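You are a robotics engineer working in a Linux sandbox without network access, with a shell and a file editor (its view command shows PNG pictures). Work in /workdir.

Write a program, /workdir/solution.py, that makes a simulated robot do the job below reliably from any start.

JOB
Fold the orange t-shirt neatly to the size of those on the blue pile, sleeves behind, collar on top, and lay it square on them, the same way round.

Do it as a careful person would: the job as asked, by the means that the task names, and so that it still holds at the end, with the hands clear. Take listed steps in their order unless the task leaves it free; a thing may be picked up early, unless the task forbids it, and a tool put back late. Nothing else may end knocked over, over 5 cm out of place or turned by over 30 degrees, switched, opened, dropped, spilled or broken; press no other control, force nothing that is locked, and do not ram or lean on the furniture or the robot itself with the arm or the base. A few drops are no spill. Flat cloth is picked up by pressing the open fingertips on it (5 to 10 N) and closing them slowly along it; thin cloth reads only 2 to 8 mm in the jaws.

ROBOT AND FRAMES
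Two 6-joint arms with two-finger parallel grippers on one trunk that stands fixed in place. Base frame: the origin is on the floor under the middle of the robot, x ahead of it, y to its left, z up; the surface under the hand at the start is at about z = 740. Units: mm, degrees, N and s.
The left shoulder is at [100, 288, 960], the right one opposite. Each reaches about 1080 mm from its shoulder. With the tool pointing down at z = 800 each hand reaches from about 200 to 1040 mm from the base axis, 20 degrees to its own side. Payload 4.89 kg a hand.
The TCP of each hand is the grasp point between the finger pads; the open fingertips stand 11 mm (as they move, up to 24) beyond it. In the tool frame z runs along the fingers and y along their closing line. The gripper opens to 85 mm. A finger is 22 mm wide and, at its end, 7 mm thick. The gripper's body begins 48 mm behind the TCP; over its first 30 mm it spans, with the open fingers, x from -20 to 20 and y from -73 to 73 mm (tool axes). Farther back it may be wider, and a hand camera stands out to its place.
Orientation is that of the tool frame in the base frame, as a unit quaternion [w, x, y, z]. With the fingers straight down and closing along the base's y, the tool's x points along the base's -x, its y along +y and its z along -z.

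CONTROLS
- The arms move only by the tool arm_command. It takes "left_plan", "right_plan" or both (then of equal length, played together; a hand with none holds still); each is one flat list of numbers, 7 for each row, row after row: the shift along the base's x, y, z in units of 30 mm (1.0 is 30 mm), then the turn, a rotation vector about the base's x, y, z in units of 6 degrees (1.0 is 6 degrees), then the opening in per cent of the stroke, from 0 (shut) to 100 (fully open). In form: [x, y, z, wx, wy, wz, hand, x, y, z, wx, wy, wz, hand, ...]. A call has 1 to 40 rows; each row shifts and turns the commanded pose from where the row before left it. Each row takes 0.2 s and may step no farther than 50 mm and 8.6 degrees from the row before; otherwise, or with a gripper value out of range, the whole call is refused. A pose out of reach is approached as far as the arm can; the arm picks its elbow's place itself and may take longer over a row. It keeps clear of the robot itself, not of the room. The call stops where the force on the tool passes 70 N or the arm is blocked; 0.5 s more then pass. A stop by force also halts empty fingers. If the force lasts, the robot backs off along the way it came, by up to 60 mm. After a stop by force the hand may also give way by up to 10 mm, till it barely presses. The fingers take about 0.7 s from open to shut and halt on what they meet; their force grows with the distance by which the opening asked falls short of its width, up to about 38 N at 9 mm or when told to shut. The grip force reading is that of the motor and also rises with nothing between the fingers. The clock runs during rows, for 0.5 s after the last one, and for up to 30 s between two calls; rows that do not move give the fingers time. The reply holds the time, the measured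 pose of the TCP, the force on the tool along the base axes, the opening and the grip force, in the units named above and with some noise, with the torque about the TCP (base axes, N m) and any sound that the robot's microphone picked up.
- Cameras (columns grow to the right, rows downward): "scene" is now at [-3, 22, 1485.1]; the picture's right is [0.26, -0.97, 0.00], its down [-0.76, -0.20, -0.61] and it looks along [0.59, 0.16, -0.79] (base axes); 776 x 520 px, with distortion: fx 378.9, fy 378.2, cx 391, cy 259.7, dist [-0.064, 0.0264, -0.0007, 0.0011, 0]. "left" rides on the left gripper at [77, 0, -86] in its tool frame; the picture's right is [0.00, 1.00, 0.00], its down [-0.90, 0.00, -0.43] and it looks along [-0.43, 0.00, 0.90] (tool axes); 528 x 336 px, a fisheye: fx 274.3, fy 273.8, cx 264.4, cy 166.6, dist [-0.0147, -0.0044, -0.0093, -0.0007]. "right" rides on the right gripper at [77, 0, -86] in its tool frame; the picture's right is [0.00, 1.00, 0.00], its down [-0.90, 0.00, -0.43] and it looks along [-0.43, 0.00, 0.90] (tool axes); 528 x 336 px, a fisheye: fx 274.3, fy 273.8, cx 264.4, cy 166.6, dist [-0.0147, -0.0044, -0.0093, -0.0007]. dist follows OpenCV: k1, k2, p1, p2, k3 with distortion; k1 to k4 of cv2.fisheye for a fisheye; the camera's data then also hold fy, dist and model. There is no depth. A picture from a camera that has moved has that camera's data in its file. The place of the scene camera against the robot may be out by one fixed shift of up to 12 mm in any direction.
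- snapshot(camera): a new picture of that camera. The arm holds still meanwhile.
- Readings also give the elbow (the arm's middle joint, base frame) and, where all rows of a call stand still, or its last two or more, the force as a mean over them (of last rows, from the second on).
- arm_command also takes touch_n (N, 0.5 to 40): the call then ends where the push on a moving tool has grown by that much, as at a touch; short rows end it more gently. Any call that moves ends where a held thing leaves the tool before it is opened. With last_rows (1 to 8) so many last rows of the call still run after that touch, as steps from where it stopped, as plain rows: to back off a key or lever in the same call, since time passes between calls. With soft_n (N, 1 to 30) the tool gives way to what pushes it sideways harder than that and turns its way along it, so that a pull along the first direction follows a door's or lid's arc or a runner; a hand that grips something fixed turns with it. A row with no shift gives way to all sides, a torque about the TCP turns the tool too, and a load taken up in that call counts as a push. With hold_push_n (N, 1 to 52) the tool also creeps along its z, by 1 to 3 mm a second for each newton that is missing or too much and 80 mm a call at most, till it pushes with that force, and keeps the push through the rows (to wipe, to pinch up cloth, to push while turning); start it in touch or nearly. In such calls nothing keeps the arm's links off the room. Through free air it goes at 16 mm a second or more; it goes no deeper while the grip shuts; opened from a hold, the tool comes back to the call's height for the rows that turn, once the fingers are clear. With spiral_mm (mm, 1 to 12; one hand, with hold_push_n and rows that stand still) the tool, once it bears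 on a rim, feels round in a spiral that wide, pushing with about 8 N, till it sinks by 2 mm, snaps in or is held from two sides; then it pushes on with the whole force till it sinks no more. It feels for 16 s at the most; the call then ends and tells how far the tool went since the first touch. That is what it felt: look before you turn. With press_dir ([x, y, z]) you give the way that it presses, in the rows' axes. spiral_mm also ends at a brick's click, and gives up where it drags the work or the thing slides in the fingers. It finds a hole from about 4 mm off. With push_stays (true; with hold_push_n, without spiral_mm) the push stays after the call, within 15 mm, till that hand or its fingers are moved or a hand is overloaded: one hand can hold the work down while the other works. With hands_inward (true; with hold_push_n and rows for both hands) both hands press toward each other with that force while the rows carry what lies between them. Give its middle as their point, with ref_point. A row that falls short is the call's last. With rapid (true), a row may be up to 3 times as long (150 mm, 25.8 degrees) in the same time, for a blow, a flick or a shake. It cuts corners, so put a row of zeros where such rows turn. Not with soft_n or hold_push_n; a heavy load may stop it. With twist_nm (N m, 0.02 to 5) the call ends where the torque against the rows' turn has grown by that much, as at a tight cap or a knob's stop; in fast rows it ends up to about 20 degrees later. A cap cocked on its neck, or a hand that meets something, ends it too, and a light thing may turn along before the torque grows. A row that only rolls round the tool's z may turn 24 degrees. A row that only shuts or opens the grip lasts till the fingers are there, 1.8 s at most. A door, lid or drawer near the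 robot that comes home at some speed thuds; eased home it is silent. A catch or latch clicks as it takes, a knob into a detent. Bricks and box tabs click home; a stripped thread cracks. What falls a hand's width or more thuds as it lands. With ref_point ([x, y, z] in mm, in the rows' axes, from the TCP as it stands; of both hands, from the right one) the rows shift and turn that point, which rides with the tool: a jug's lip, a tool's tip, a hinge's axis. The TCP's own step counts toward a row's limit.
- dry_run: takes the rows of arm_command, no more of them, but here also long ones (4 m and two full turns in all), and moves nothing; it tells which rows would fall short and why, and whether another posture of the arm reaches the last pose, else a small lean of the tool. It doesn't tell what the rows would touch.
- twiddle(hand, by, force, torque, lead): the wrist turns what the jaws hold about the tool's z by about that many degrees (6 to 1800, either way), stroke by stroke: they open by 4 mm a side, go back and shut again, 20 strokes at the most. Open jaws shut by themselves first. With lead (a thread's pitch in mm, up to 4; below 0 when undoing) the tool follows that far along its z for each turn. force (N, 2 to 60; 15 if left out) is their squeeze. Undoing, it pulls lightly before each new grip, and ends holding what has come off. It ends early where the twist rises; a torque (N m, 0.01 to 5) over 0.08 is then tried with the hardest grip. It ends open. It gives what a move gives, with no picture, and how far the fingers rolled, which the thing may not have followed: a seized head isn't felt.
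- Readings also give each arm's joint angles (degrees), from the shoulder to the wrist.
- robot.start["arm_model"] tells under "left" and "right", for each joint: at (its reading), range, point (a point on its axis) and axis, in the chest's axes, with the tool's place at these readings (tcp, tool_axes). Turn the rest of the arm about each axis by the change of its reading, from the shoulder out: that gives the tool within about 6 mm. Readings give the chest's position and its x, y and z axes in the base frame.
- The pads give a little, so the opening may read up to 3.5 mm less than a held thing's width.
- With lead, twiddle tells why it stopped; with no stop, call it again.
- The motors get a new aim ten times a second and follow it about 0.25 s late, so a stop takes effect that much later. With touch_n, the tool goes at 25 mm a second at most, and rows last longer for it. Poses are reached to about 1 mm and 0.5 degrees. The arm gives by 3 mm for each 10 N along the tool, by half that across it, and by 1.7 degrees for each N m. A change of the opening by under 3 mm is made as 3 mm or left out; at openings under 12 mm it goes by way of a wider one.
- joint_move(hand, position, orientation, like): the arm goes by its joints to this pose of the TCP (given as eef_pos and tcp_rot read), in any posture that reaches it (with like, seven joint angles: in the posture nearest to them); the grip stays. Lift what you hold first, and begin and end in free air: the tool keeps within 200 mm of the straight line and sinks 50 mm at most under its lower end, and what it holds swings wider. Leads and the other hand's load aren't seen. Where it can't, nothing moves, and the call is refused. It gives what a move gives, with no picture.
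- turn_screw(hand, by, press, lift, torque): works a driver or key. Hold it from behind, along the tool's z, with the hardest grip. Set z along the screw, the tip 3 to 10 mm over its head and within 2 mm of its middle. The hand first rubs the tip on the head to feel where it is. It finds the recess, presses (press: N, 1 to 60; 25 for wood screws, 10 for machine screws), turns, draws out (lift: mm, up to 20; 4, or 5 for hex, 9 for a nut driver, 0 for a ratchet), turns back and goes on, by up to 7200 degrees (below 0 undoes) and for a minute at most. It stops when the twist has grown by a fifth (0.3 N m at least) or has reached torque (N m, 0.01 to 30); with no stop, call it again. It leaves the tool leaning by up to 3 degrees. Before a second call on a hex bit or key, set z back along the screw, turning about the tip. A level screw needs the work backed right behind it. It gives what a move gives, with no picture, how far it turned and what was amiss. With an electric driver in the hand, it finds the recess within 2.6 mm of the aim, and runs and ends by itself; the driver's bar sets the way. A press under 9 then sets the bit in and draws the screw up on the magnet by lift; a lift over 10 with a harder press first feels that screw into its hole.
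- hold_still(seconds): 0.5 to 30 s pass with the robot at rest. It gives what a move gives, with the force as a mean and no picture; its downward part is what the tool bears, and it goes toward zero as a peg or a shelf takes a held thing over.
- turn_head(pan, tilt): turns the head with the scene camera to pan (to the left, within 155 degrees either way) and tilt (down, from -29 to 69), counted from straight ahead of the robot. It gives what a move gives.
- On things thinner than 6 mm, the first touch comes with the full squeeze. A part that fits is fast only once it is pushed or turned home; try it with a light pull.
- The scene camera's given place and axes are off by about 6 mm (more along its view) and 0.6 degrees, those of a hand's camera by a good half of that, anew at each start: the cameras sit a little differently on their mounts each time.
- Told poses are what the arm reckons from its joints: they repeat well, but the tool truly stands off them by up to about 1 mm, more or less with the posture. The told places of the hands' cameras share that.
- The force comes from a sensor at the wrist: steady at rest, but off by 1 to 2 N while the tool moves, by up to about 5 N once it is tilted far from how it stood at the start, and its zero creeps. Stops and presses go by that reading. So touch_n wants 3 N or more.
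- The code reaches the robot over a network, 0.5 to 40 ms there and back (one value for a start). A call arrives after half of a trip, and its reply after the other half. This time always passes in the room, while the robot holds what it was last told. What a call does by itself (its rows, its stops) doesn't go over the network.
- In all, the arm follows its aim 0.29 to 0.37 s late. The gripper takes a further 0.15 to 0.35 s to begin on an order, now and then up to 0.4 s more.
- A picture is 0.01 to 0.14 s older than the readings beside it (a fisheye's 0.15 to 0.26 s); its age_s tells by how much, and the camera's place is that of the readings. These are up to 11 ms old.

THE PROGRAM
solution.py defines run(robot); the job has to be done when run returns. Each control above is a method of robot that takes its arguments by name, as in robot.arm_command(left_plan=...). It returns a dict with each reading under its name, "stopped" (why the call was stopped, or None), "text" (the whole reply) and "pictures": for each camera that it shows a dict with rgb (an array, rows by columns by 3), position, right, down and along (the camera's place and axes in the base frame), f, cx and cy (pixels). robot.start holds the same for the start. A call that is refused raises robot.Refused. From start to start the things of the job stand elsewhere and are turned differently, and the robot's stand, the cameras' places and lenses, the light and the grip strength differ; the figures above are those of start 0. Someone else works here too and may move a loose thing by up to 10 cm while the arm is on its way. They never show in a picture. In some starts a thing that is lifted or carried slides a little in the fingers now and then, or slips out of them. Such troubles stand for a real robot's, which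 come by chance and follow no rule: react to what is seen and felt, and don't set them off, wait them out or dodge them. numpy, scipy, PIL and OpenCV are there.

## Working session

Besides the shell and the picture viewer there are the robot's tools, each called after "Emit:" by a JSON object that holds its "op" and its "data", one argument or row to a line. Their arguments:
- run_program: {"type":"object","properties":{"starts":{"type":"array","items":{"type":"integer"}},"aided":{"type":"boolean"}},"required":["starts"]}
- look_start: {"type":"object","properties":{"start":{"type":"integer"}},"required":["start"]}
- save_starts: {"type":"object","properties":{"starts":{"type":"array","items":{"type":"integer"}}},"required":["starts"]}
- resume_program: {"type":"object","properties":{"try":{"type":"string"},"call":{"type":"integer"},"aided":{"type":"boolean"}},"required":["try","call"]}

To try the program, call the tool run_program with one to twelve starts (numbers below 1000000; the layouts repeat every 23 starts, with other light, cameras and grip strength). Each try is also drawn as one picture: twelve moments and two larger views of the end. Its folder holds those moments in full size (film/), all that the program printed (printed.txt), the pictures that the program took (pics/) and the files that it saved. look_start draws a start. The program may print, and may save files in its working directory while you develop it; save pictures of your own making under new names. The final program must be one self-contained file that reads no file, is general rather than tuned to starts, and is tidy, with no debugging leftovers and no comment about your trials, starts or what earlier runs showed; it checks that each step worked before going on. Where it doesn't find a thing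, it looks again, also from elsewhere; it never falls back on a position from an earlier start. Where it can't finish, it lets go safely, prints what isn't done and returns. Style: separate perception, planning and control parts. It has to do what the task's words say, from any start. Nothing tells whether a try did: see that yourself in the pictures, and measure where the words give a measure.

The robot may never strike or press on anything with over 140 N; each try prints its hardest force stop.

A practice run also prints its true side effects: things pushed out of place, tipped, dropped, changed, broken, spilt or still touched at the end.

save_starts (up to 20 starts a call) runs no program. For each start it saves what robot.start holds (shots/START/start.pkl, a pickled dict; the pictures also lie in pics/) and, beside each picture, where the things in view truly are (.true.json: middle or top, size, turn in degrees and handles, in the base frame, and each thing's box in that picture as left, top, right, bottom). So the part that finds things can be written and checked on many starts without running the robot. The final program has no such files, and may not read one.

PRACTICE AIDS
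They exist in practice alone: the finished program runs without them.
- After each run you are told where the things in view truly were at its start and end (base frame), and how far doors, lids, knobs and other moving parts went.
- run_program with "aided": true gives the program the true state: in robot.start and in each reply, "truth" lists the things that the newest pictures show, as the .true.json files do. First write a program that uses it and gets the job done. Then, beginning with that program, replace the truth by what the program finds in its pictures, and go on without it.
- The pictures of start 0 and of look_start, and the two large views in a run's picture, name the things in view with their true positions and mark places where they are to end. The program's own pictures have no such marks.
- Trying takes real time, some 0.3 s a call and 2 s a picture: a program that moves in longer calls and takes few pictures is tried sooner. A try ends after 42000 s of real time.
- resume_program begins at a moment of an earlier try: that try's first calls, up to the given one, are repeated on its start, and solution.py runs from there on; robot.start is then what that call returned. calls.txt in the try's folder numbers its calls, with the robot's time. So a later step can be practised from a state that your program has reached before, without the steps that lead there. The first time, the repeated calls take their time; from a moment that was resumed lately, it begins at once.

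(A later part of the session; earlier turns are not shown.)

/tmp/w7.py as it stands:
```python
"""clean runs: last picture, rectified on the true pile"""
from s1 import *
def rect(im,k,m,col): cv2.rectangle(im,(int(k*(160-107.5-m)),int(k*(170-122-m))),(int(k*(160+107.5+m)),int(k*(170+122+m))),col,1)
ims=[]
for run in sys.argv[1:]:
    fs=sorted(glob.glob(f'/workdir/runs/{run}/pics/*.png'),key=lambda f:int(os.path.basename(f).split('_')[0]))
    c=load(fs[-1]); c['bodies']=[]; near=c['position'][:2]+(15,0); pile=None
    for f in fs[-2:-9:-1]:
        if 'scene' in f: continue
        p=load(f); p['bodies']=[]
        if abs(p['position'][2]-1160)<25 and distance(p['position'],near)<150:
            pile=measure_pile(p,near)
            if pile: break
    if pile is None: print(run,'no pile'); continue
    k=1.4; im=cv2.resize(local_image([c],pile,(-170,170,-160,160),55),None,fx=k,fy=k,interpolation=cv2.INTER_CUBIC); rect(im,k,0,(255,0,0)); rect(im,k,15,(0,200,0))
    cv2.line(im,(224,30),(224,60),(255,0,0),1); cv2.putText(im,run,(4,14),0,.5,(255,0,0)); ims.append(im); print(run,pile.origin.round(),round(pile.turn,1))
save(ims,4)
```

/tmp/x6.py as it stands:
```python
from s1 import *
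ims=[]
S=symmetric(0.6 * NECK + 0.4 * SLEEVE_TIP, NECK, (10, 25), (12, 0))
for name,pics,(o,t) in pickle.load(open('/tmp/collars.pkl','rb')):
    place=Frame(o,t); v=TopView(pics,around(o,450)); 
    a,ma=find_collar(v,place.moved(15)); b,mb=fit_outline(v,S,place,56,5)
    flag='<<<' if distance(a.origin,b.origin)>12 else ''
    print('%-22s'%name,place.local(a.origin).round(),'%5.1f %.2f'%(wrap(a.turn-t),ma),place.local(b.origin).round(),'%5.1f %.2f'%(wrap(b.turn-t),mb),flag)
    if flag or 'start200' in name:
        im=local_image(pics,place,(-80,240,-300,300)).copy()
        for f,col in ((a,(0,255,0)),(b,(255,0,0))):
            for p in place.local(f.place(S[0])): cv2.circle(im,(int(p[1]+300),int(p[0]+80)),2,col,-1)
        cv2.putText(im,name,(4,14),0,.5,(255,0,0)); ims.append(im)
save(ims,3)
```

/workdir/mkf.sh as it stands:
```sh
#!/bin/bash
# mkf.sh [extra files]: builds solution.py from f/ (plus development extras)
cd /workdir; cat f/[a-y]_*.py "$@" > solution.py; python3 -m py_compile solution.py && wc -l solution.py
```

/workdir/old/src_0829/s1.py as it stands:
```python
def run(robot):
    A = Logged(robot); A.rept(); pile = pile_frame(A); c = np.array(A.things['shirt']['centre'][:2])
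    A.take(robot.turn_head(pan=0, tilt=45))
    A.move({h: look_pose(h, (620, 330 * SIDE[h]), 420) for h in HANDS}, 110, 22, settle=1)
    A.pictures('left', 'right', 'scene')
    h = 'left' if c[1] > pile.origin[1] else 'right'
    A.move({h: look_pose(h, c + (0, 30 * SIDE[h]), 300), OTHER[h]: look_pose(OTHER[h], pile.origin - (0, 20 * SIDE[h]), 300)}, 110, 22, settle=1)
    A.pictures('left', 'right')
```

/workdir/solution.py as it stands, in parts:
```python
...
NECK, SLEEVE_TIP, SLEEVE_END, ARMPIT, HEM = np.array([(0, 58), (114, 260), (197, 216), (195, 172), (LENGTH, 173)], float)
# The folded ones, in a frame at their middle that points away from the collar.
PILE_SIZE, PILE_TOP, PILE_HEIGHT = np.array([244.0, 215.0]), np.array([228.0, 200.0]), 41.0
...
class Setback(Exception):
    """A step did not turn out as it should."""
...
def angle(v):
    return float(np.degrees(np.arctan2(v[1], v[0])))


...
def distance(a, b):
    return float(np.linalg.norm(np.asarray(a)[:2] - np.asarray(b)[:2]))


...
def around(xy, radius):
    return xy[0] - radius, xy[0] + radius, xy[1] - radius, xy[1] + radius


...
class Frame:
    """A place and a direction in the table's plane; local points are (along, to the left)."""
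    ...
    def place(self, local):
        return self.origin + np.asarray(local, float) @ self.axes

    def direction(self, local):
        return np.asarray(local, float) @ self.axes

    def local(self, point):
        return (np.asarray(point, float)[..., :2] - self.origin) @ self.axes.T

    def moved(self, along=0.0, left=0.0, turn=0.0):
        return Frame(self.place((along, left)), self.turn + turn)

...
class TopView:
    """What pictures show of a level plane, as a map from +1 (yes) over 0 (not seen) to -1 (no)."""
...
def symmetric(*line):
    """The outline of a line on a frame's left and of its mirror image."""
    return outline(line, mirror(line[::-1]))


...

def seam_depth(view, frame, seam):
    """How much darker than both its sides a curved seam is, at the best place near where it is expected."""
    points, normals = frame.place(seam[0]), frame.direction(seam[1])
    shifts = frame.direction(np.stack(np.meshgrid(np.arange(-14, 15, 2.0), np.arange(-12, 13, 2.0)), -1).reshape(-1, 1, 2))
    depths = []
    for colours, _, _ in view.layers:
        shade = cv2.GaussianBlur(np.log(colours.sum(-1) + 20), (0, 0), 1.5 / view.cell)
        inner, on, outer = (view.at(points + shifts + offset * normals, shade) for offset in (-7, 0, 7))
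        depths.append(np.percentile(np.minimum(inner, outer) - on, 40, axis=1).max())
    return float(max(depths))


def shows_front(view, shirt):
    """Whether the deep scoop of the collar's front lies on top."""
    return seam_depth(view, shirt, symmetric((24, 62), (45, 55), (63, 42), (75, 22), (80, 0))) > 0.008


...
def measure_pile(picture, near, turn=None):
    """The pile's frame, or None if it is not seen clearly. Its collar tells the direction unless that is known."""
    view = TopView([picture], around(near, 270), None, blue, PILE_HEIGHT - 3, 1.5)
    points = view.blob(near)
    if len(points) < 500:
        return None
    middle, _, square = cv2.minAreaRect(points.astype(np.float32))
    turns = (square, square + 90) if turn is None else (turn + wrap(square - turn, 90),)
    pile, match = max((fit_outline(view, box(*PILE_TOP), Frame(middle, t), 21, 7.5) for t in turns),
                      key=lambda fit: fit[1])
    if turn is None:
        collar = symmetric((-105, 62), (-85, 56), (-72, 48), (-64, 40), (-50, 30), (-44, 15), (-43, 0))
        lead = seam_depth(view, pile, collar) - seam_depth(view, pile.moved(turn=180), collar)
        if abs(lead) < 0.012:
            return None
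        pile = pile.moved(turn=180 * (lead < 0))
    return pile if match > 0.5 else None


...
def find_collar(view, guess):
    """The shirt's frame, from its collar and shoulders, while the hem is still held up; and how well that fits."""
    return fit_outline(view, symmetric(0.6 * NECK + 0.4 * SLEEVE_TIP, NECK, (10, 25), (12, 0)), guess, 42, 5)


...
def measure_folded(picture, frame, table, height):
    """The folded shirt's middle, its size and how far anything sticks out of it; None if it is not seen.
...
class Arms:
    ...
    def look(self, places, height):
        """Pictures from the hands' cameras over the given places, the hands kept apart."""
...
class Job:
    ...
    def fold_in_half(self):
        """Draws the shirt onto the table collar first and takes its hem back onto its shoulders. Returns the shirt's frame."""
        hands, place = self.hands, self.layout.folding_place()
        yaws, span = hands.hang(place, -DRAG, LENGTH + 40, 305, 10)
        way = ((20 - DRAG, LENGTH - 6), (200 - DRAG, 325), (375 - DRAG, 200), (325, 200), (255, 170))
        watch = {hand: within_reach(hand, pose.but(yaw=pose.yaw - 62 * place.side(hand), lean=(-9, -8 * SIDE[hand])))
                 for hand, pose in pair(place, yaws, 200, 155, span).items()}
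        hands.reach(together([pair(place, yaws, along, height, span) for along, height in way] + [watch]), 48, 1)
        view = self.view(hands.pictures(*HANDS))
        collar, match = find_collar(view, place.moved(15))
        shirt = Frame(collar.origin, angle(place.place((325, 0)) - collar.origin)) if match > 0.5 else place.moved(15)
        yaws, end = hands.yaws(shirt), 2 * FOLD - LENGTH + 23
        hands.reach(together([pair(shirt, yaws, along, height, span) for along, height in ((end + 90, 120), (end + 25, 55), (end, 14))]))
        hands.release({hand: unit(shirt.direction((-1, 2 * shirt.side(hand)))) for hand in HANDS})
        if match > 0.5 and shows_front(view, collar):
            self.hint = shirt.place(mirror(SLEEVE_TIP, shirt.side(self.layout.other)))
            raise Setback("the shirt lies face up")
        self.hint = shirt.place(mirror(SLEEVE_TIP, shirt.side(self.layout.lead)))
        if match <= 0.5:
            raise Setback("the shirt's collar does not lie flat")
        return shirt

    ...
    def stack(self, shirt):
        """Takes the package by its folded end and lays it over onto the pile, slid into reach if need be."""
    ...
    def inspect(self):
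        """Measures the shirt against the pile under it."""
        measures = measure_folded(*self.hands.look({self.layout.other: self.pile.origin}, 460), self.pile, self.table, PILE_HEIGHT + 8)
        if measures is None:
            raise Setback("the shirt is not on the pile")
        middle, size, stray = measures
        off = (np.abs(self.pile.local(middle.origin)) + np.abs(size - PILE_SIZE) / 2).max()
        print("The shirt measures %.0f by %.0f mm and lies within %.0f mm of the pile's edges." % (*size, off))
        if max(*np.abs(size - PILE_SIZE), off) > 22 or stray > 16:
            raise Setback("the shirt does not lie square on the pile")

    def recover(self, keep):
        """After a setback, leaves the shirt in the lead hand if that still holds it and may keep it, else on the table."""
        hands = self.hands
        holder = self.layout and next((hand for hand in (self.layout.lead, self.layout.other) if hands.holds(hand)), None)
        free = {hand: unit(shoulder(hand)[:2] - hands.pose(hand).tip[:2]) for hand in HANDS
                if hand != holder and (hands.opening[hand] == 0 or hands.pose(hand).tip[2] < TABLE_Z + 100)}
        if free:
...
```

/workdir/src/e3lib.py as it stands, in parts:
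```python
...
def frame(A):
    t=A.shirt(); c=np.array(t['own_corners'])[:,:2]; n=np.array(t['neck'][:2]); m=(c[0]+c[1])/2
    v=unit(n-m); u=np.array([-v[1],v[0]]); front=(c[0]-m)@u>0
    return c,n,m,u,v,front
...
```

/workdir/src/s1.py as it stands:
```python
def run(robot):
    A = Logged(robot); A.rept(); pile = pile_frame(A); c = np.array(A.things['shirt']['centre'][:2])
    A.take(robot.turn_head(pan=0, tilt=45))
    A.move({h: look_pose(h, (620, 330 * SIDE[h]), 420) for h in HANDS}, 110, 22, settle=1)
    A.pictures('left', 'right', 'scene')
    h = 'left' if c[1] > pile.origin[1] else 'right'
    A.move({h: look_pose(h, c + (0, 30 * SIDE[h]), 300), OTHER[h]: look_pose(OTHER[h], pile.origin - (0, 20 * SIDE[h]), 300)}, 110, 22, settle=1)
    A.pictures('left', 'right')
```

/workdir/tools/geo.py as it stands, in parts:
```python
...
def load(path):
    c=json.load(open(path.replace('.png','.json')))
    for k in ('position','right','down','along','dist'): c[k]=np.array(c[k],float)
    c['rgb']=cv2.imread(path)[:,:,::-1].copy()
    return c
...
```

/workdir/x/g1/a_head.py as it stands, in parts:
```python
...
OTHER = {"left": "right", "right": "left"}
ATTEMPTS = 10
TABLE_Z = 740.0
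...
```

```bash
cd /workdir; mkdir -p old/f_1720 && cp f/* old/f_1720/ && cp solution.py old/solution_037.py; grep -n "seam_depth\|shows_front\|find_collar" f/* tools/*.py; python3 - <<'E'
import re
def sub(path,a,b):
    s=open(path).read(); assert s.count(a)==1,(path,a,s.count(a)); open(path,'w').write(s.replace(a,b))
import glob
def anywhere(a,b):
    ps=[p for p in sorted(glob.glob('f/[a-y]_*.py')) if a in open(p).read()]; assert len(ps)==1,(a,ps); sub(ps[0],a,b)
anywhere('''def seam_depth(view, frame, seam):
    """How much darker than both its sides a curved seam is, at the best place near where it is expected."""
    points, normals = frame.place(seam[0]), frame.direction(seam[1])
    shifts = frame.direction(np.stack(np.meshgrid(np.arange(-14, 15, 2.0), np.arange(-12, 13, 2.0)), -1).reshape(-1, 1, 2))
''','''def find_seam(view, guess, seam, slack=(14, 12)):
    """The frame near a guess in which a curved seam is darkest against both its sides, and by how much."""
    points, normals = guess.place(seam[0]), guess.direction(seam[1])
    shifts = guess.direction(list(product(*(range(-most, most + 1, 2) for most in slack))))[:, None]
''')
anywhere('''        depths.append(np.percentile(np.minimum(inner, outer) - on, 40, axis=1).max())
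    return float(max(depths))
''','''        depths.append(np.percentile(np.minimum(inner, outer) - on, 40, axis=1))
    depths = np.max(depths, 0)
    return Frame(guess.origin + shifts[depths.argmax(), 0], guess.turn), float(depths.max())
''')
anywhere('''    return seam_depth(view, shirt, symmetric((24, 62), (45, 55), (63, 42), (75, 22), (80, 0))) > 0.008
''','''    return find_seam(view, shirt, symmetric(*SCOOP))[1] > 0.008


def collar_offset(picture, folded):
    """How far the collar lies to the side of the stacked shirt's middle; None if its seam is not seen."""
    view = TopView([picture], around(folded.origin, 200), None, orange, PILE_HEIGHT + 14, 1.5)
    collar, depth = max((find_seam(view, folded.moved(-PILE_SIZE[0] / 2), symmetric(*SCOOP * scale), (20, 70))
                         for scale in product((1, 0.9), repeat=2)), key=lambda fit: fit[1])
    return abs(folded.local(collar.origin)[1]) if depth > 0.014 else None
''')
anywhere('''lead = seam_depth(view, pile, collar) - seam_depth(view, pile.moved(turn=180), collar)''','''lead = find_seam(view, pile, collar)[1] - find_seam(view, pile.moved(turn=180), collar)[1]''')
anywhere('''# The folded ones, in a frame''','''SCOOP = np.array([(24, 62), (45, 55), (63, 42), (75, 22), (80, 0)], float)  # the seam of the collar's front
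# The folded ones, in a frame''')
anywhere('''NECK, (10, 25), (12, 0)), guess, 42, 5)''','''NECK, (10, 25), (12, 0)), guess, 70, 5)''')
anywhere('''        shirt = Frame(collar.origin, angle(place.place((325, 0)) - collar.origin)) if match > 0.5 else place.moved(15)
''','''        flat = match > 0.58
        shirt = Frame(collar.origin, angle(place.place((325, 0)) - collar.origin)) if flat else place.moved(15)
''')
anywhere('''if match > 0.5 and shows_front(view, collar):''','''if flat and shows_front(view, collar):''')
anywhere('''        if match <= 0.5:
''','''        if not flat:
''')
anywhere('''        """Measures the shirt against the pile under it."""
        measures = measure_folded(*self.hands.look({self.layout.other: self.pile.origin}, 460), self.pile, self.table, PILE_HEIGHT + 8)
''','''        """Measures the shirt against the pile under it, and where its collar lies."""
        picture, = self.hands.look({self.layout.other: self.pile.origin}, 460)
        measures = measure_folded(picture, self.pile, self.table, PILE_HEIGHT + 8)
''')
anywhere('''            raise Setback("the shirt does not lie square on the pile")
''','''            raise Setback("the shirt does not lie square on the pile")
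        aside = collar_offset(picture, middle)
        if aside is None:
            aside = collar_offset(*self.hands.look({self.layout.other: self.pile.place((-60, 0))}, 340), middle)
        print("Its collar is too faint to be measured." if aside is None else "Its collar lies %.0f mm off its middle." % aside)
        if aside is not None and aside > 25:
            raise Setback("the collar is not in the middle")
''')
E
./mkf.sh; wc -l solution.py; diff old/solution_037.py solution.py; cat > /tmp/x8.py <<'E'
from s1 import *
import time
F=pickle.load(open('/tmp/finals.pkl','rb')); r=[]
for name,c,(o,t),neck in F:
    pile=Frame(o,t); m=measure_folded(c,pile,(0,2000,-2000,2000),PILE_HEIGHT+8); t0=time.time()
    mid=m[0] if m and distance(m[0].origin,o)<25 else pile
    a=collar_offset(c,mid); n=collar_offset(c,mid.moved(turn=180).moved(20))
    print('%-20s'%name,None if a is None else round(a),'null',n,'truth',None if neck is None else round(mid.local(pile.place(neck))[1]),'%.2f s'%(time.time()-t0))
E
cd /tmp; python3 x8.py; sed -i 's/b,mb=fit_outline(v,S,place,56,5)/b,mb=fit_outline(v,S,place.moved(15),42,5)/' x6.py; python3 x6.py | awk '/<<</ || $NF<0.68'
```

```text
f/c_find.py:1:def seam_depth(view, frame, seam):
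f/c_find.py:13:def shows_front(view, shirt):
f/c_find.py:15:    return seam_depth(view, shirt, symmetric((24, 62), (45, 55), (63, 42), (75, 22), (80, 0))) > 0.008
f/c_find.py:36:        lead = seam_depth(view, pile, collar) - seam_depth(view, pile.moved(turn=180), collar)
f/c_find.py:88:def find_collar(view, guess):
f/g_job.py:157:        collar, match = find_collar(view, place.moved(15))
f/g_job.py:162:        if match > 0.5 and shows_front(view, collar):
f/z_debug.py:19:for _n in 'find_table find_pile measure_pile find_sleeves find_trailing_corner find_skirt find_collar find_cuff find_halved measure_folded stacking_place seam_depth'.split(): spy(_n)
tools/mock.py:180:        for k in ('find_skirt','find_collar','find_halved'): lenient(k)
tools/mock.py:183:        G['shows_front']=lambda *a:False; G['EdgeGrip'].aim=lambda *a:None; G['TipGrip'].aim=lambda *a:None
1359 solution.py
1359 solution.py
24a25
> SCOOP = np.array([(24, 62), (45, 55), (63, 42), (75, 22), (80, 0)], float)  # the seam of the collar's front
361,364c362,365
< def seam_depth(view, frame, seam):
<     """How much darker than both its sides a curved seam is, at the best place near where it is expected."""
<     points, normals = frame.place(seam[0]), frame.direction(seam[1])
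<     shifts = frame.direction(np.stack(np.meshgrid(np.arange(-14, 15, 2.0), np.arange(-12, 13, 2.0)), -1).reshape(-1, 1, 2))
---
> def find_seam(view, guess, seam, slack=(14, 12)):
>     """The frame near a guess in which a curved seam is darkest against both its sides, and by how much."""
>     points, normals = guess.place(seam[0]), guess.direction(seam[1])
>     shifts = guess.direction(list(product(*(range(-most, most + 1, 2) for most in slack))))[:, None]
369,370c370,372
<         depths.append(np.percentile(np.minimum(inner, outer) - on, 40, axis=1).max())
<     return float(max(depths))
---
>         depths.append(np.percentile(np.minimum(inner, outer) - on, 40, axis=1))
>     depths = np.max(depths, 0)
>     return Frame(guess.origin + shifts[depths.argmax(), 0], guess.turn), float(depths.max())
375c377,385
<     return seam_depth(view, shirt, symmetric((24, 62), (45, 55), (63, 42), (75, 22), (80, 0))) > 0.008
---
>     return find_seam(view, shirt, symmetric(*SCOOP))[1] > 0.008
> 
> 
> def collar_offset(picture, folded):
>     """How far the collar lies to the side of the stacked shirt's middle; None if its seam is not seen."""
>     view = TopView([picture], around(folded.origin, 200), None, orange, PILE_HEIGHT + 14, 1.5)
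>     collar, depth = max((find_seam(view, folded.moved(-PILE_SIZE[0] / 2), symmetric(*SCOOP * scale), (20, 70))
>                          for scale in product((1, 0.9), repeat=2)), key=lambda fit: fit[1])
>     return abs(folded.local(collar.origin)[1]) if depth > 0.014 else None
396c406
<         lead = seam_depth(view, pile, collar) - seam_depth(view, pile.moved(turn=180), collar)
---
>         lead = find_seam(view, pile, collar)[1] - find_seam(view, pile.moved(turn=180), collar)[1]
450c460
<     return fit_outline(view, symmetric(0.6 * NECK + 0.4 * SLEEVE_TIP, NECK, (10, 25), (12, 0)), guess, 42, 5)
---
>     return fit_outline(view, symmetric(0.6 * NECK + 0.4 * SLEEVE_TIP, NECK, (10, 25), (12, 0)), guess, 70, 5)
1196c1206,1207
<         shirt = Frame(collar.origin, angle(place.place((325, 0)) - collar.origin)) if match > 0.5 else place.moved(15)
---
>         flat = match > 0.58
>         shirt = Frame(collar.origin, angle(place.place((325, 0)) - collar.origin)) if flat else place.moved(15)
1200c1211
<         if match > 0.5 and shows_front(view, collar):
---
>         if flat and shows_front(view, collar):
1204c1215
<         if match <= 0.5:
---
>         if not flat:
1294,1295c1305,1307
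<         """Measures the shirt against the pile under it."""
<         measures = measure_folded(*self.hands.look({self.layout.other: self.pile.origin}, 460), self.pile, self.table, PILE_HEIGHT + 8)
---
>         """Measures the shirt against the pile under it, and where its collar lies."""
>         picture, = self.hands.look({self.layout.other: self.pile.origin}, 460)
>         measures = measure_folded(picture, self.pile, self.table, PILE_HEIGHT + 8)
1302a1315,1320
>         aside = collar_offset(picture, middle)
>         if aside is None:
>             aside = collar_offset(*self.hands.look({self.layout.other: self.pile.place((-60, 0))}, 340), middle)
>         print("Its collar is too faint to be measured." if aside is None else "Its collar lies %.0f mm off its middle." % aside)
>         if aside is not None and aside > 25:
>             raise Setback("the collar is not in the middle")
027_start43#101      8 null None truth -3 0.23 s
027_start59#107      6 null None truth 10 0.21 s
028_start33#97       8 null None truth 15 0.39 s
028_start44#101      8 null None truth 9 0.43 s
028_start46#98       20 null None truth 15 0.42 s
028_start49#109      2 null None truth -4 0.22 s
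029_start37#94       8 null None truth 0 0.23 s
029_start38#174      14 null None truth 20 0.17 s
029_start39#95       8 null None truth 9 0.35 s
029_start41#286      6 null None truth 6 0.36 s
029_start45#105      12 null None truth -7 0.36 s
029_start53#102      2 null None truth -18 0.36 s
030_start28#96       8 null None truth 7 0.39 s
030_start31#100      2 null None truth 2 0.24 s
030_start32#149      4 null None truth -8 0.31 s
030_start35#93       12 null None truth 16 0.34 s
030_start40#100      8 null None truth 7 0.23 s
030_start41#144      6 null None truth 2 0.30 s
030_start48#102      8 null None truth 10 0.29 s
030_start52#97       14 null None truth -11 0.35 s
030_start57#131      None null None truth -17 0.24 s
030_start70#94       8 null None truth -10 0.24 s
031_start118#124     4 null None truth 10 0.34 s
031_start122#95      2 null None truth 3 0.34 s
031_start128#146     16 null None truth 20 0.34 s
031_start129#96      4 null None truth 8 0.33 s
031_start130#101     None null None truth -2 0.24 s
031_start133#131     12 null None truth -1 0.30 s
031_start135#103     4 null None truth -8 0.29 s
031_start136#103     36 null None truth -31 0.24 s
031_start136#239     24 null None truth -14 0.25 s
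031_start42#100      16 null None truth -18 0.33 s
031_start73#103      2 null None truth 6 0.25 s
036_start1009#105    4 null None truth 6 0.33 s
036_start123#107     20 null None truth 6 0.40 s
036_start125#102     4 null None truth 0 0.40 s
036_start140#100     20 null None truth -19 0.43 s
036_start142#109     4 null None truth -9 0.36 s
036_start145#106     12 null None truth -11 0.40 s
036_start149#106     12 null None truth -7 0.39 s
036_start151#107     2 null None truth -1 0.40 s
036_start157#202     0 null None truth 9 0.39 s
036_start159#222     6 null None truth -2 0.37 s
036_start16#104      14 null None truth 20 0.40 s
036_start16#238      22 null None truth -17 0.40 s
037_start200         60 null None truth None 0.35 s
037_start201         6 null None truth None 0.30 s
037_start202         6 null 14.00000000000002 truth None 0.37 s
037_start203         0 null None truth None 0.37 s
037_start204         8 null None truth None 0.31 s
037_start205         4 null None truth None 0.44 s
037_start206         34 null None truth None 0.48 s
037_start207         10 null None truth None 0.29 s
037_start208         2 null None truth None 0.34 s
037_start209         16 null None truth None 0.40 s
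037_start210         14 null None truth None 0.40 s
037_start211         0 null None truth None 0.40 s
030_start31/059        [-22. -15.]   3.6 0.65 [-22. -15.]   3.6 0.65 
030_start73/094        [91. 90.]  -8.0 0.53 [64. 43.]  -1.3 0.23 <<<
031_start135/062       [  8. -11.]   0.1 0.64 [  8. -11.]   0.1 0.64 
036_start16/070        [-21.   0.]   2.5 0.19 [-21.   0.]   2.5 0.19 
036_start16/223        [-18. -33.]   3.4 0.27 [-18. -33.]   3.4 0.27 
037_start200/064       [-47. -11.]   1.8 0.73 [-37.  30.]  -2.7 0.52 <<<
```

```bash
cd /workdir; sed -i 's/stacking_place seam_depth/stacking_place find_seam collar_offset/' f/z_debug.py; sed -i 's/^ATTEMPTS = 10/ATTEMPTS = 12/' f/a_head.py; ./mkf.sh; md5sum solution.py; cat runs/037_start202/printed.txt; tail -1 runs/037_start202/calls.txt; stat -c '%y %n' runs/037_start202/solution.py runs/037_start202/film.png runs/037_start200/film.png; for n in 0 5 13; do EASY=1 timeout 500 python3 tools/mock.py $n 2>&1 | tail -4 & done; wait; python3 -m pyflakes solution.py 2>&1 | head; awk 'length>140' solution.py | wc -l; grep -n "open(\|truth\|import " solution.py
```

```text
1359 solution.py
9dc92b3eee8638d3af6735a54e4d1e93  solution.py
Setback: the shirt did not open out.
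Setback: the shirt hung doubled.
Setback: the shirt did not open out.
Setback: the shirt did not open out.
Setback: the shirt lies face up.
Setback: the shirt did not open out.
Setback: the shirt lies face up.
The shirt measures 239 by 217 mm and lies within 12 mm of the pile's edges.
344 522.9 s arm_command
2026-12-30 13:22:05.448863650 +0000 runs/037_start202/solution.py
1970-01-01 00:00:00.000000000 +0000 runs/037_start202/film.png
1970-01-01 00:00:00.000000000 +0000 runs/037_start200/film.png
The shirt measures 244 by 215 mm and lies within 0 mm of the pile's edges.
Its collar is too faint to be measured.
END 13 t122 awake85 pics32 along -174.0 115.0 across -109.0 101.0 neck [38. 11.] issues 0 pile moved [0. 0.]
The shirt measures 244 by 215 mm and lies within 0 mm of the pile's edges.
Its collar is too faint to be measured.
END 0 t124 awake85 pics32 along -110.0 72.0 across -101.0 112.0 neck [ -5. -93.] issues 0 pile moved [0. 0.]
The shirt measures 244 by 215 mm and lies within 0 mm of the pile's edges.
Its collar is too faint to be measured.
END 5 t126 awake88 pics32 along -153.0 56.0 across -94.0 165.0 neck [-82.  41.] issues 0 pile moved [0. 0.]
python3.13: No module named pyflakes
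1
7:from functools import partial
8:from itertools import product
10:import cv2
11:import numpy as np
12:from scipy.spatial.transform import Rotation
```

Emit:
{"op": "run_program", "data": {
  "starts": [212,213,214,215,216,217,218,219,220,221,222,223],
  "aided": false
}}

```text
start 212: the program ran to its end; ended at 140 s after 99 calls; force stops 0; side effects: none; picture: runs/038_start212/film.png
truly, at the start (base frame, mm): orange t-shirt middle [620.0, 49.0, 770.0], its own corners (two of the hem, then the upper outer ends) [[550.0, 91.0, 742.0], [601.0, 25.0, 745.0], [584.0, -30.0, 741.0], [591.0, 150.0, 741.0]], the middle of its top edge [708.0, -2.0, 749.0], 18% lying open; folded t-shirt middle [562.0, -233.0, 771.0], turned -105.0 degrees; folded t-shirt middle [558.0, -244.0, 750.0], turned -107.0 degrees
truly, at the end (base frame, mm): orange t-shirt middle [542.0, -230.0, 793.0], its own corners (two of the hem, then the upper outer ends) [[686.0, -210.0, 786.0], [651.0, -248.0, 783.0], [531.0, -250.0, 782.0], [570.0, -255.0, 787.0]], the middle of its top edge [660.0, -262.0, 794.0], 28% lying open; folded t-shirt middle [562.0, -233.0, 771.0], turned -105.0 degrees; folded t-shirt middle [558.0, -244.0, 750.0], turned -107.0 degrees
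The shirt measures 249 by 211 mm and lies within 6 mm of the pile's edges.
Its collar lies 8 mm off its middle.

start 213: the program ran to its end; ended at 405 s after 271 calls; force stops 0; side effects: none; picture: runs/038_start213/film.png
truly, at the start (base frame, mm): orange t-shirt middle [678.0, -61.0, 770.0], its own corners (two of the hem, then the upper outer ends) [[612.0, -15.0, 742.0], [657.0, -84.0, 745.0], [636.0, -137.0, 741.0], [657.0, 42.0, 741.0]], the middle of its top edge [762.0, -119.0, 749.0], 18% lying open; folded t-shirt middle [649.0, -326.0, 771.0], turned -92.0 degrees; folded t-shirt middle [646.0, -337.0, 750.0], turned -94.0 degrees
truly, at the end (base frame, mm): orange t-shirt middle [641.0, -325.0, 793.0], its own corners (two of the hem, then the upper outer ends) [[762.0, -300.0, 783.0], [756.0, -372.0, 792.0], [654.0, -408.0, 782.0], [655.0, -253.0, 787.0]], the middle of its top edge [767.0, -321.0, 797.0], 28% lying open; folded t-shirt middle [648.0, -326.0, 771.0], turned -92.0 degrees; folded t-shirt middle [646.0, -337.0, 750.0], turned -94.0 degrees
The shirt measures 241 by 249 mm and lies within 27 mm of the pile's edges.
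Setback: the shirt does not lie square on the pile.
Setback: the shirt lies face up.
The shirt measures 240 by 218 mm and lies within 6 mm of the pile's edges.
Its collar lies 18 mm off its middle.

start 214: the program ran to its end; ended at 163 s after 112 calls; force stops 0; side effects: none; picture: runs/038_start214/film.png
truly, at the start (base frame, mm): orange t-shirt middle [820.0, -34.0, 770.0], its own corners (two of the hem, then the upper outer ends) [[899.0, -47.0, 742.0], [828.0, -4.0, 745.0], [823.0, 52.0, 741.0], [883.0, -117.0, 741.0]], the middle of its top edge [719.0, -19.0, 749.0], 18% lying open; folded t-shirt middle [719.0, 351.0, 771.0], turned 89.0 degrees; folded t-shirt middle [722.0, 361.0, 750.0], turned 86.0 degrees
truly, at the end (base frame, mm): orange t-shirt middle [747.0, 331.0, 793.0], its own corners (two of the hem, then the upper outer ends) [[650.0, 281.0, 783.0], [636.0, 366.0, 783.0], [728.0, 393.0, 784.0], [746.0, 315.0, 789.0]], the middle of its top edge [623.0, 329.0, 796.0], 27% lying open; folded t-shirt middle [727.0, 338.0, 771.0], turned 89.0 degrees; folded t-shirt middle [728.0, 344.0, 750.0], turned 87.0 degrees
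The shirt measures 235 by 221 mm and lies within 13 mm of the pile's edges.
Its collar lies 6 mm off its middle.

start 215: the program ran to its end; ended at 707 s after 476 calls; force stops 0; side effects: none; picture: runs/038_start215/film.png
truly, at the start (base frame, mm): orange t-shirt middle [794.0, -61.0, 770.0], its own corners (two of the hem, then the upper outer ends) [[875.0, -66.0, 742.0], [800.0, -31.0, 745.0], [789.0, 25.0, 741.0], [866.0, -138.0, 741.0]], the middle of its top edge [693.0, -57.0, 749.0], 18% lying open; folded t-shirt middle [787.0, 313.0, 771.0], turned 89.0 degrees; folded t-shirt middle [790.0, 322.0, 750.0], turned 87.0 degrees
truly, at the end (base frame, mm): orange t-shirt middle [795.0, 311.0, 793.0], its own corners (two of the hem, then the upper outer ends) [[698.0, 274.0, 783.0], [663.0, 354.0, 792.0], [802.0, 334.0, 782.0], [771.0, 338.0, 785.0]], the middle of its top edge [671.0, 291.0, 788.0], 27% lying open; folded t-shirt middle [777.0, 311.0, 771.0], turned 92.0 degrees; folded t-shirt middle [776.0, 317.0, 750.0], turned 90.0 degrees
The shirt measures 234 by 243 mm and lies within 15 mm of the pile's edges.
Setback: the shirt does not lie square on the pile.
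Setback: the shirt hung doubled.
Setback: the shirt did not open out.
Setback: the shirt lies face up.
The shirt measures 226 by 240 mm and lies within 24 mm of the pile's edges.
Setback: the shirt does not lie square on the pile.
Setback: the shirt did not open out.
Setback: the shirt did not open out.
The shirt measures 238 by 216 mm and lies within 8 mm of the pile's edges.
Its collar lies 6 mm off its middle.

start 216: the program ran to its end; ended at 145 s after 101 calls; force stops 0; side effects: none; picture: runs/038_start216/film.png
truly, at the start (base frame, mm): orange t-shirt middle [784.0, -37.0, 770.0], its own corners (two of the hem, then the upper outer ends) [[721.0, 13.0, 742.0], [762.0, -58.0, 745.0], [738.0, -110.0, 741.0], [769.0, 67.0, 741.0]], the middle of its top edge [864.0, -99.0, 749.0], 18% lying open; folded t-shirt middle [716.0, -324.0, 771.0], turned -90.0 degrees; folded t-shirt middle [714.0, -333.0, 750.0], turned -93.0 degrees
truly, at the end (base frame, mm): orange t-shirt middle [702.0, -325.0, 793.0], its own corners (two of the hem, then the upper outer ends) [[816.0, -294.0, 783.0], [810.0, -372.0, 787.0], [698.0, -339.0, 782.0], [704.0, -308.0, 782.0]], the middle of its top edge [829.0, -338.0, 790.0], 29% lying open; folded t-shirt middle [716.0, -324.0, 771.0], turned -90.0 degrees; folded t-shirt middle [714.0, -333.0, 750.0], turned -93.0 degrees
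The shirt measures 244 by 225 mm and lies within 8 mm of the pile's edges.
Its collar lies 10 mm off its middle.

start 217: the program ran to its end; ended at 147 s after 100 calls; force stops 0; side effects: none; picture: runs/038_start217/film.png
truly, at the start (base frame, mm): orange t-shirt middle [762.0, -168.0, 770.0], its own corners (two of the hem, then the upper outer ends) [[835.0, -201.0, 742.0], [777.0, -142.0, 745.0], [787.0, -86.0, 741.0], [802.0, -265.0, 741.0]], the middle of its top edge [668.0, -128.0, 749.0], 18% lying open; folded t-shirt middle [744.0, 140.0, 771.0], turned 118.0 degrees; folded t-shirt middle [742.0, 147.0, 750.0], turned 116.0 degrees
truly, at the end (base frame, mm): orange t-shirt middle [758.0, 141.0, 792.0], its own corners (two of the hem, then the upper outer ends) [[690.0, 69.0, 789.0], [626.0, 125.0, 783.0], [695.0, 184.0, 783.0], [771.0, 141.0, 782.0]], the middle of its top edge [655.0, 72.0, 796.0], 29% lying open
The shirt measures 244 by 221 mm and lies within 11 mm of the pile's edges.
Its collar lies 18 mm off its middle.

start 218: the program ran to its end; ended at 164 s after 112 calls; force stops 0; side effects: none; picture: runs/038_start218/film.png
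truly, at the start (base frame, mm): orange t-shirt middle [662.0, 57.0, 770.0], its own corners (two of the hem, then the upper outer ends) [[591.0, 93.0, 742.0], [645.0, 31.0, 745.0], [633.0, -24.0, 741.0], [627.0, 156.0, 741.0]], the middle of its top edge [754.0, 12.0, 749.0], 18% lying open; folded t-shirt middle [717.0, -384.0, 771.0], turned -87.0 degrees; folded t-shirt middle [717.0, -391.0, 750.0], turned -90.0 degrees
truly, at the end (base frame, mm): orange t-shirt middle [692.0, -370.0, 793.0], its own corners (two of the hem, then the upper outer ends) [[788.0, -330.0, 783.0], [816.0, -416.0, 791.0], [705.0, -442.0, 782.0], [710.0, -358.0, 782.0]], the middle of its top edge [822.0, -371.0, 795.0], 28% lying open; folded t-shirt middle [706.0, -373.0, 771.0], turned -86.0 degrees; folded t-shirt middle [708.0, -376.0, 750.0], turned -88.0 degrees
The shirt measures 241 by 210 mm and lies within 9 mm of the pile's edges.
Its collar lies 4 mm off its middle.

start 219: the program ran to its end; ended at 143 s after 101 calls; force stops 0; side effects: none; picture: runs/038_start219/film.png
truly, at the start (base frame, mm): orange t-shirt middle [512.0, 288.0, 770.0], its own corners (two of the hem, then the upper outer ends) [[450.0, 340.0, 742.0], [490.0, 267.0, 745.0], [465.0, 216.0, 741.0], [499.0, 393.0, 741.0]], the middle of its top edge [591.0, 224.0, 749.0], 18% lying open; folded t-shirt middle [523.0, -186.0, 771.0], turned -75.0 degrees; folded t-shirt middle [526.0, -187.0, 750.0], turned -77.0 degrees
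truly, at the end (base frame, mm): orange t-shirt middle [514.0, -192.0, 792.0], its own corners (two of the hem, then the upper outer ends) [[621.0, -119.0, 786.0], [638.0, -217.0, 783.0], [544.0, -215.0, 782.0], [540.0, -204.0, 796.0]], the middle of its top edge [630.0, -159.0, 789.0], 28% lying open; folded t-shirt middle [523.0, -186.0, 771.0], turned -75.0 degrees; folded t-shirt middle [526.0, -187.0, 750.0], turned -77.0 degrees
The shirt measures 236 by 223 mm and lies within 6 mm of the pile's edges.
Its collar lies 8 mm off its middle.

start 220: the program ran to its end; ended at 453 s after 305 calls; force stops 0; side effects: none; picture: runs/038_start220/film.png
truly, at the start (base frame, mm): orange t-shirt middle [591.0, -59.0, 770.0], its own corners (two of the hem, then the upper outer ends) [[513.0, -41.0, 742.0], [581.0, -88.0, 745.0], [582.0, -145.0, 741.0], [533.0, 28.0, 741.0]], the middle of its top edge [691.0, -80.0, 749.0], 18% lying open; folded t-shirt middle [720.0, -325.0, 771.0], turned -92.0 degrees; folded t-shirt middle [718.0, -336.0, 750.0], turned -94.0 degrees
truly, at the end (base frame, mm): orange t-shirt middle [703.0, -331.0, 794.0], its own corners (two of the hem, then the upper outer ends) [[813.0, -297.0, 791.0], [807.0, -403.0, 791.0], [698.0, -400.0, 783.0], [685.0, -308.0, 783.0]], the middle of its top edge [839.0, -346.0, 787.0], 28% lying open; folded t-shirt middle [712.0, -322.0, 771.0], turned -91.0 degrees; folded t-shirt middle [711.0, -332.0, 750.0], turned -94.0 degrees
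The shirt measures 240 by 241 mm and lies within 15 mm of the pile's edges.
Setback: the shirt does not lie square on the pile.
Setback: the shirt did not open out.
Setback: the shirt lies face up.
The shirt measures 247 by 223 mm and lies within 9 mm of the pile's edges.
Its collar lies 2 mm off its middle.

start 221: the program ran to its end; ended at 560 s after 368 calls; force stops 0; side effects: none; picture: runs/038_start221/film.png
truly, at the start (base frame, mm): orange t-shirt middle [565.0, 37.0, 770.0], its own corners (two of the hem, then the upper outer ends) [[489.0, 61.0, 742.0], [553.0, 9.0, 745.0], [549.0, -48.0, 741.0], [515.0, 129.0, 741.0]], the middle of its top edge [663.0, 7.0, 749.0], 18% lying open; folded t-shirt middle [588.0, -324.0, 771.0], turned -72.0 degrees; folded t-shirt middle [590.0, -326.0, 750.0], turned -75.0 degrees
truly, at the end (base frame, mm): orange t-shirt middle [577.0, -333.0, 793.0], its own corners (two of the hem, then the upper outer ends) [[663.0, -284.0, 783.0], [685.0, -337.0, 790.0], [607.0, -416.0, 785.0], [564.0, -272.0, 786.0]], the middle of its top edge [709.0, -310.0, 789.0], 29% lying open; folded t-shirt middle [588.0, -324.0, 771.0], turned -72.0 degrees; folded t-shirt middle [590.0, -326.0, 750.0], turned -75.0 degrees
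Setback: the halved shirt does not lie flat.
Setback: the shirt did not open out.
Setback: the shirt lies face up.
Setback: the halved shirt does not lie flat.
Setback: the shirt did not open out.
Setback: the shirt lies face up.
The shirt measures 240 by 231 mm and lies within 12 mm of the pile's edges.
Its collar lies 18 mm off its middle.

start 222: the program ran to its end; ended at 366 s after 255 calls; force stops 0; side effects: none; picture: runs/038_start222/film.png
truly, at the start (base frame, mm): orange t-shirt middle [472.0, -108.0, 770.0], its own corners (two of the hem, then the upper outer ends) [[391.0, -103.0, 742.0], [466.0, -138.0, 745.0], [476.0, -194.0, 741.0], [400.0, -31.0, 741.0]], the middle of its top edge [573.0, -113.0, 749.0], 18% lying open; folded t-shirt middle [522.0, -469.0, 771.0], turned -96.0 degrees; folded t-shirt middle [519.0, -482.0, 750.0], turned -98.0 degrees
truly, at the end (base frame, mm): orange t-shirt middle [514.0, -475.0, 793.0], its own corners (two of the hem, then the upper outer ends) [[639.0, -448.0, 788.0], [620.0, -513.0, 783.0], [513.0, -544.0, 784.0], [538.0, -454.0, 791.0]], the middle of its top edge [641.0, -485.0, 794.0], 28% lying open; folded t-shirt middle [522.0, -469.0, 771.0], turned -96.0 degrees; folded t-shirt middle [519.0, -482.0, 750.0], turned -98.0 degrees
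The shirt measures 236 by 225 mm and lies within 12 mm of the pile's edges.
Its collar lies 28 mm off its middle.
Setback: the collar is not in the middle.
Setback: the shirt hung doubled.
Setback: the shirt hung doubled.
Setback: the shirt hung doubled.
The shirt measures 237 by 215 mm and lies within 8 mm of the pile's edges.
Its collar lies 6 mm off its middle.

start 223: the program ran to its end; ended at 414 s after 278 calls; force stops 0; side effects: none; picture: runs/038_start223/film.png
truly, at the start (base frame, mm): orange t-shirt middle [527.0, 16.0, 770.0], its own corners (two of the hem, then the upper outer ends) [[446.0, 17.0, 742.0], [522.0, -15.0, 745.0], [535.0, -70.0, 741.0], [452.0, 90.0, 741.0]], the middle of its top edge [629.0, 15.0, 749.0], 17% lying open; folded t-shirt middle [592.0, -249.0, 771.0], turned -118.0 degrees; folded t-shirt middle [586.0, -250.0, 750.0], turned -120.0 degrees
truly, at the end (base frame, mm): orange t-shirt middle [587.0, -248.0, 793.0], its own corners (two of the hem, then the upper outer ends) [[707.0, -275.0, 783.0], [654.0, -349.0, 789.0], [563.0, -310.0, 782.0], [600.0, -210.0, 782.0]], the middle of its top edge [685.0, -324.0, 792.0], 28% lying open; folded t-shirt middle [592.0, -249.0, 771.0], turned -118.0 degrees; folded t-shirt middle [586.0, -250.0, 750.0], turned -120.0 degrees
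Setback: the shirt did not open out.
Setback: the shirt did not open out.
Setback: the shirt lies face up.
Setback: the shirt did not open out.
Setback: the cloth's edge is not where it was.
The shirt measures 241 by 223 mm and lies within 10 mm of the pile's edges.
Its collar lies 12 mm off its middle.
```

```bash
cd /workdir; md5sum solution.py runs/038_start212/solution.py; cd /tmp; python3 w7.py $(cd /workdir/runs; ls -d 038_*)
```

```text
9dc92b3eee8638d3af6735a54e4d1e93  solution.py
9dc92b3eee8638d3af6735a54e4d1e93  runs/038_start212/solution.py
038_start212 [ 559. -230.] 162.8
038_start213 [ 643. -331.] 176.7
038_start214 [726. 294.] 1.5
038_start215 [708. 308.] 1.0
038_start216 [ 710. -324.] 177.8
038_start217 [748. 138.] 25.7
038_start218 [ 707. -344.] 186.0
038_start219 [ 521. -188.] 193.4
038_start220 [ 701. -333.] 176.1
038_start221 [ 588. -327.] 195.8
038_start222 [ 524. -473.] 172.0
038_start223 [ 595. -251.] 150.7
```

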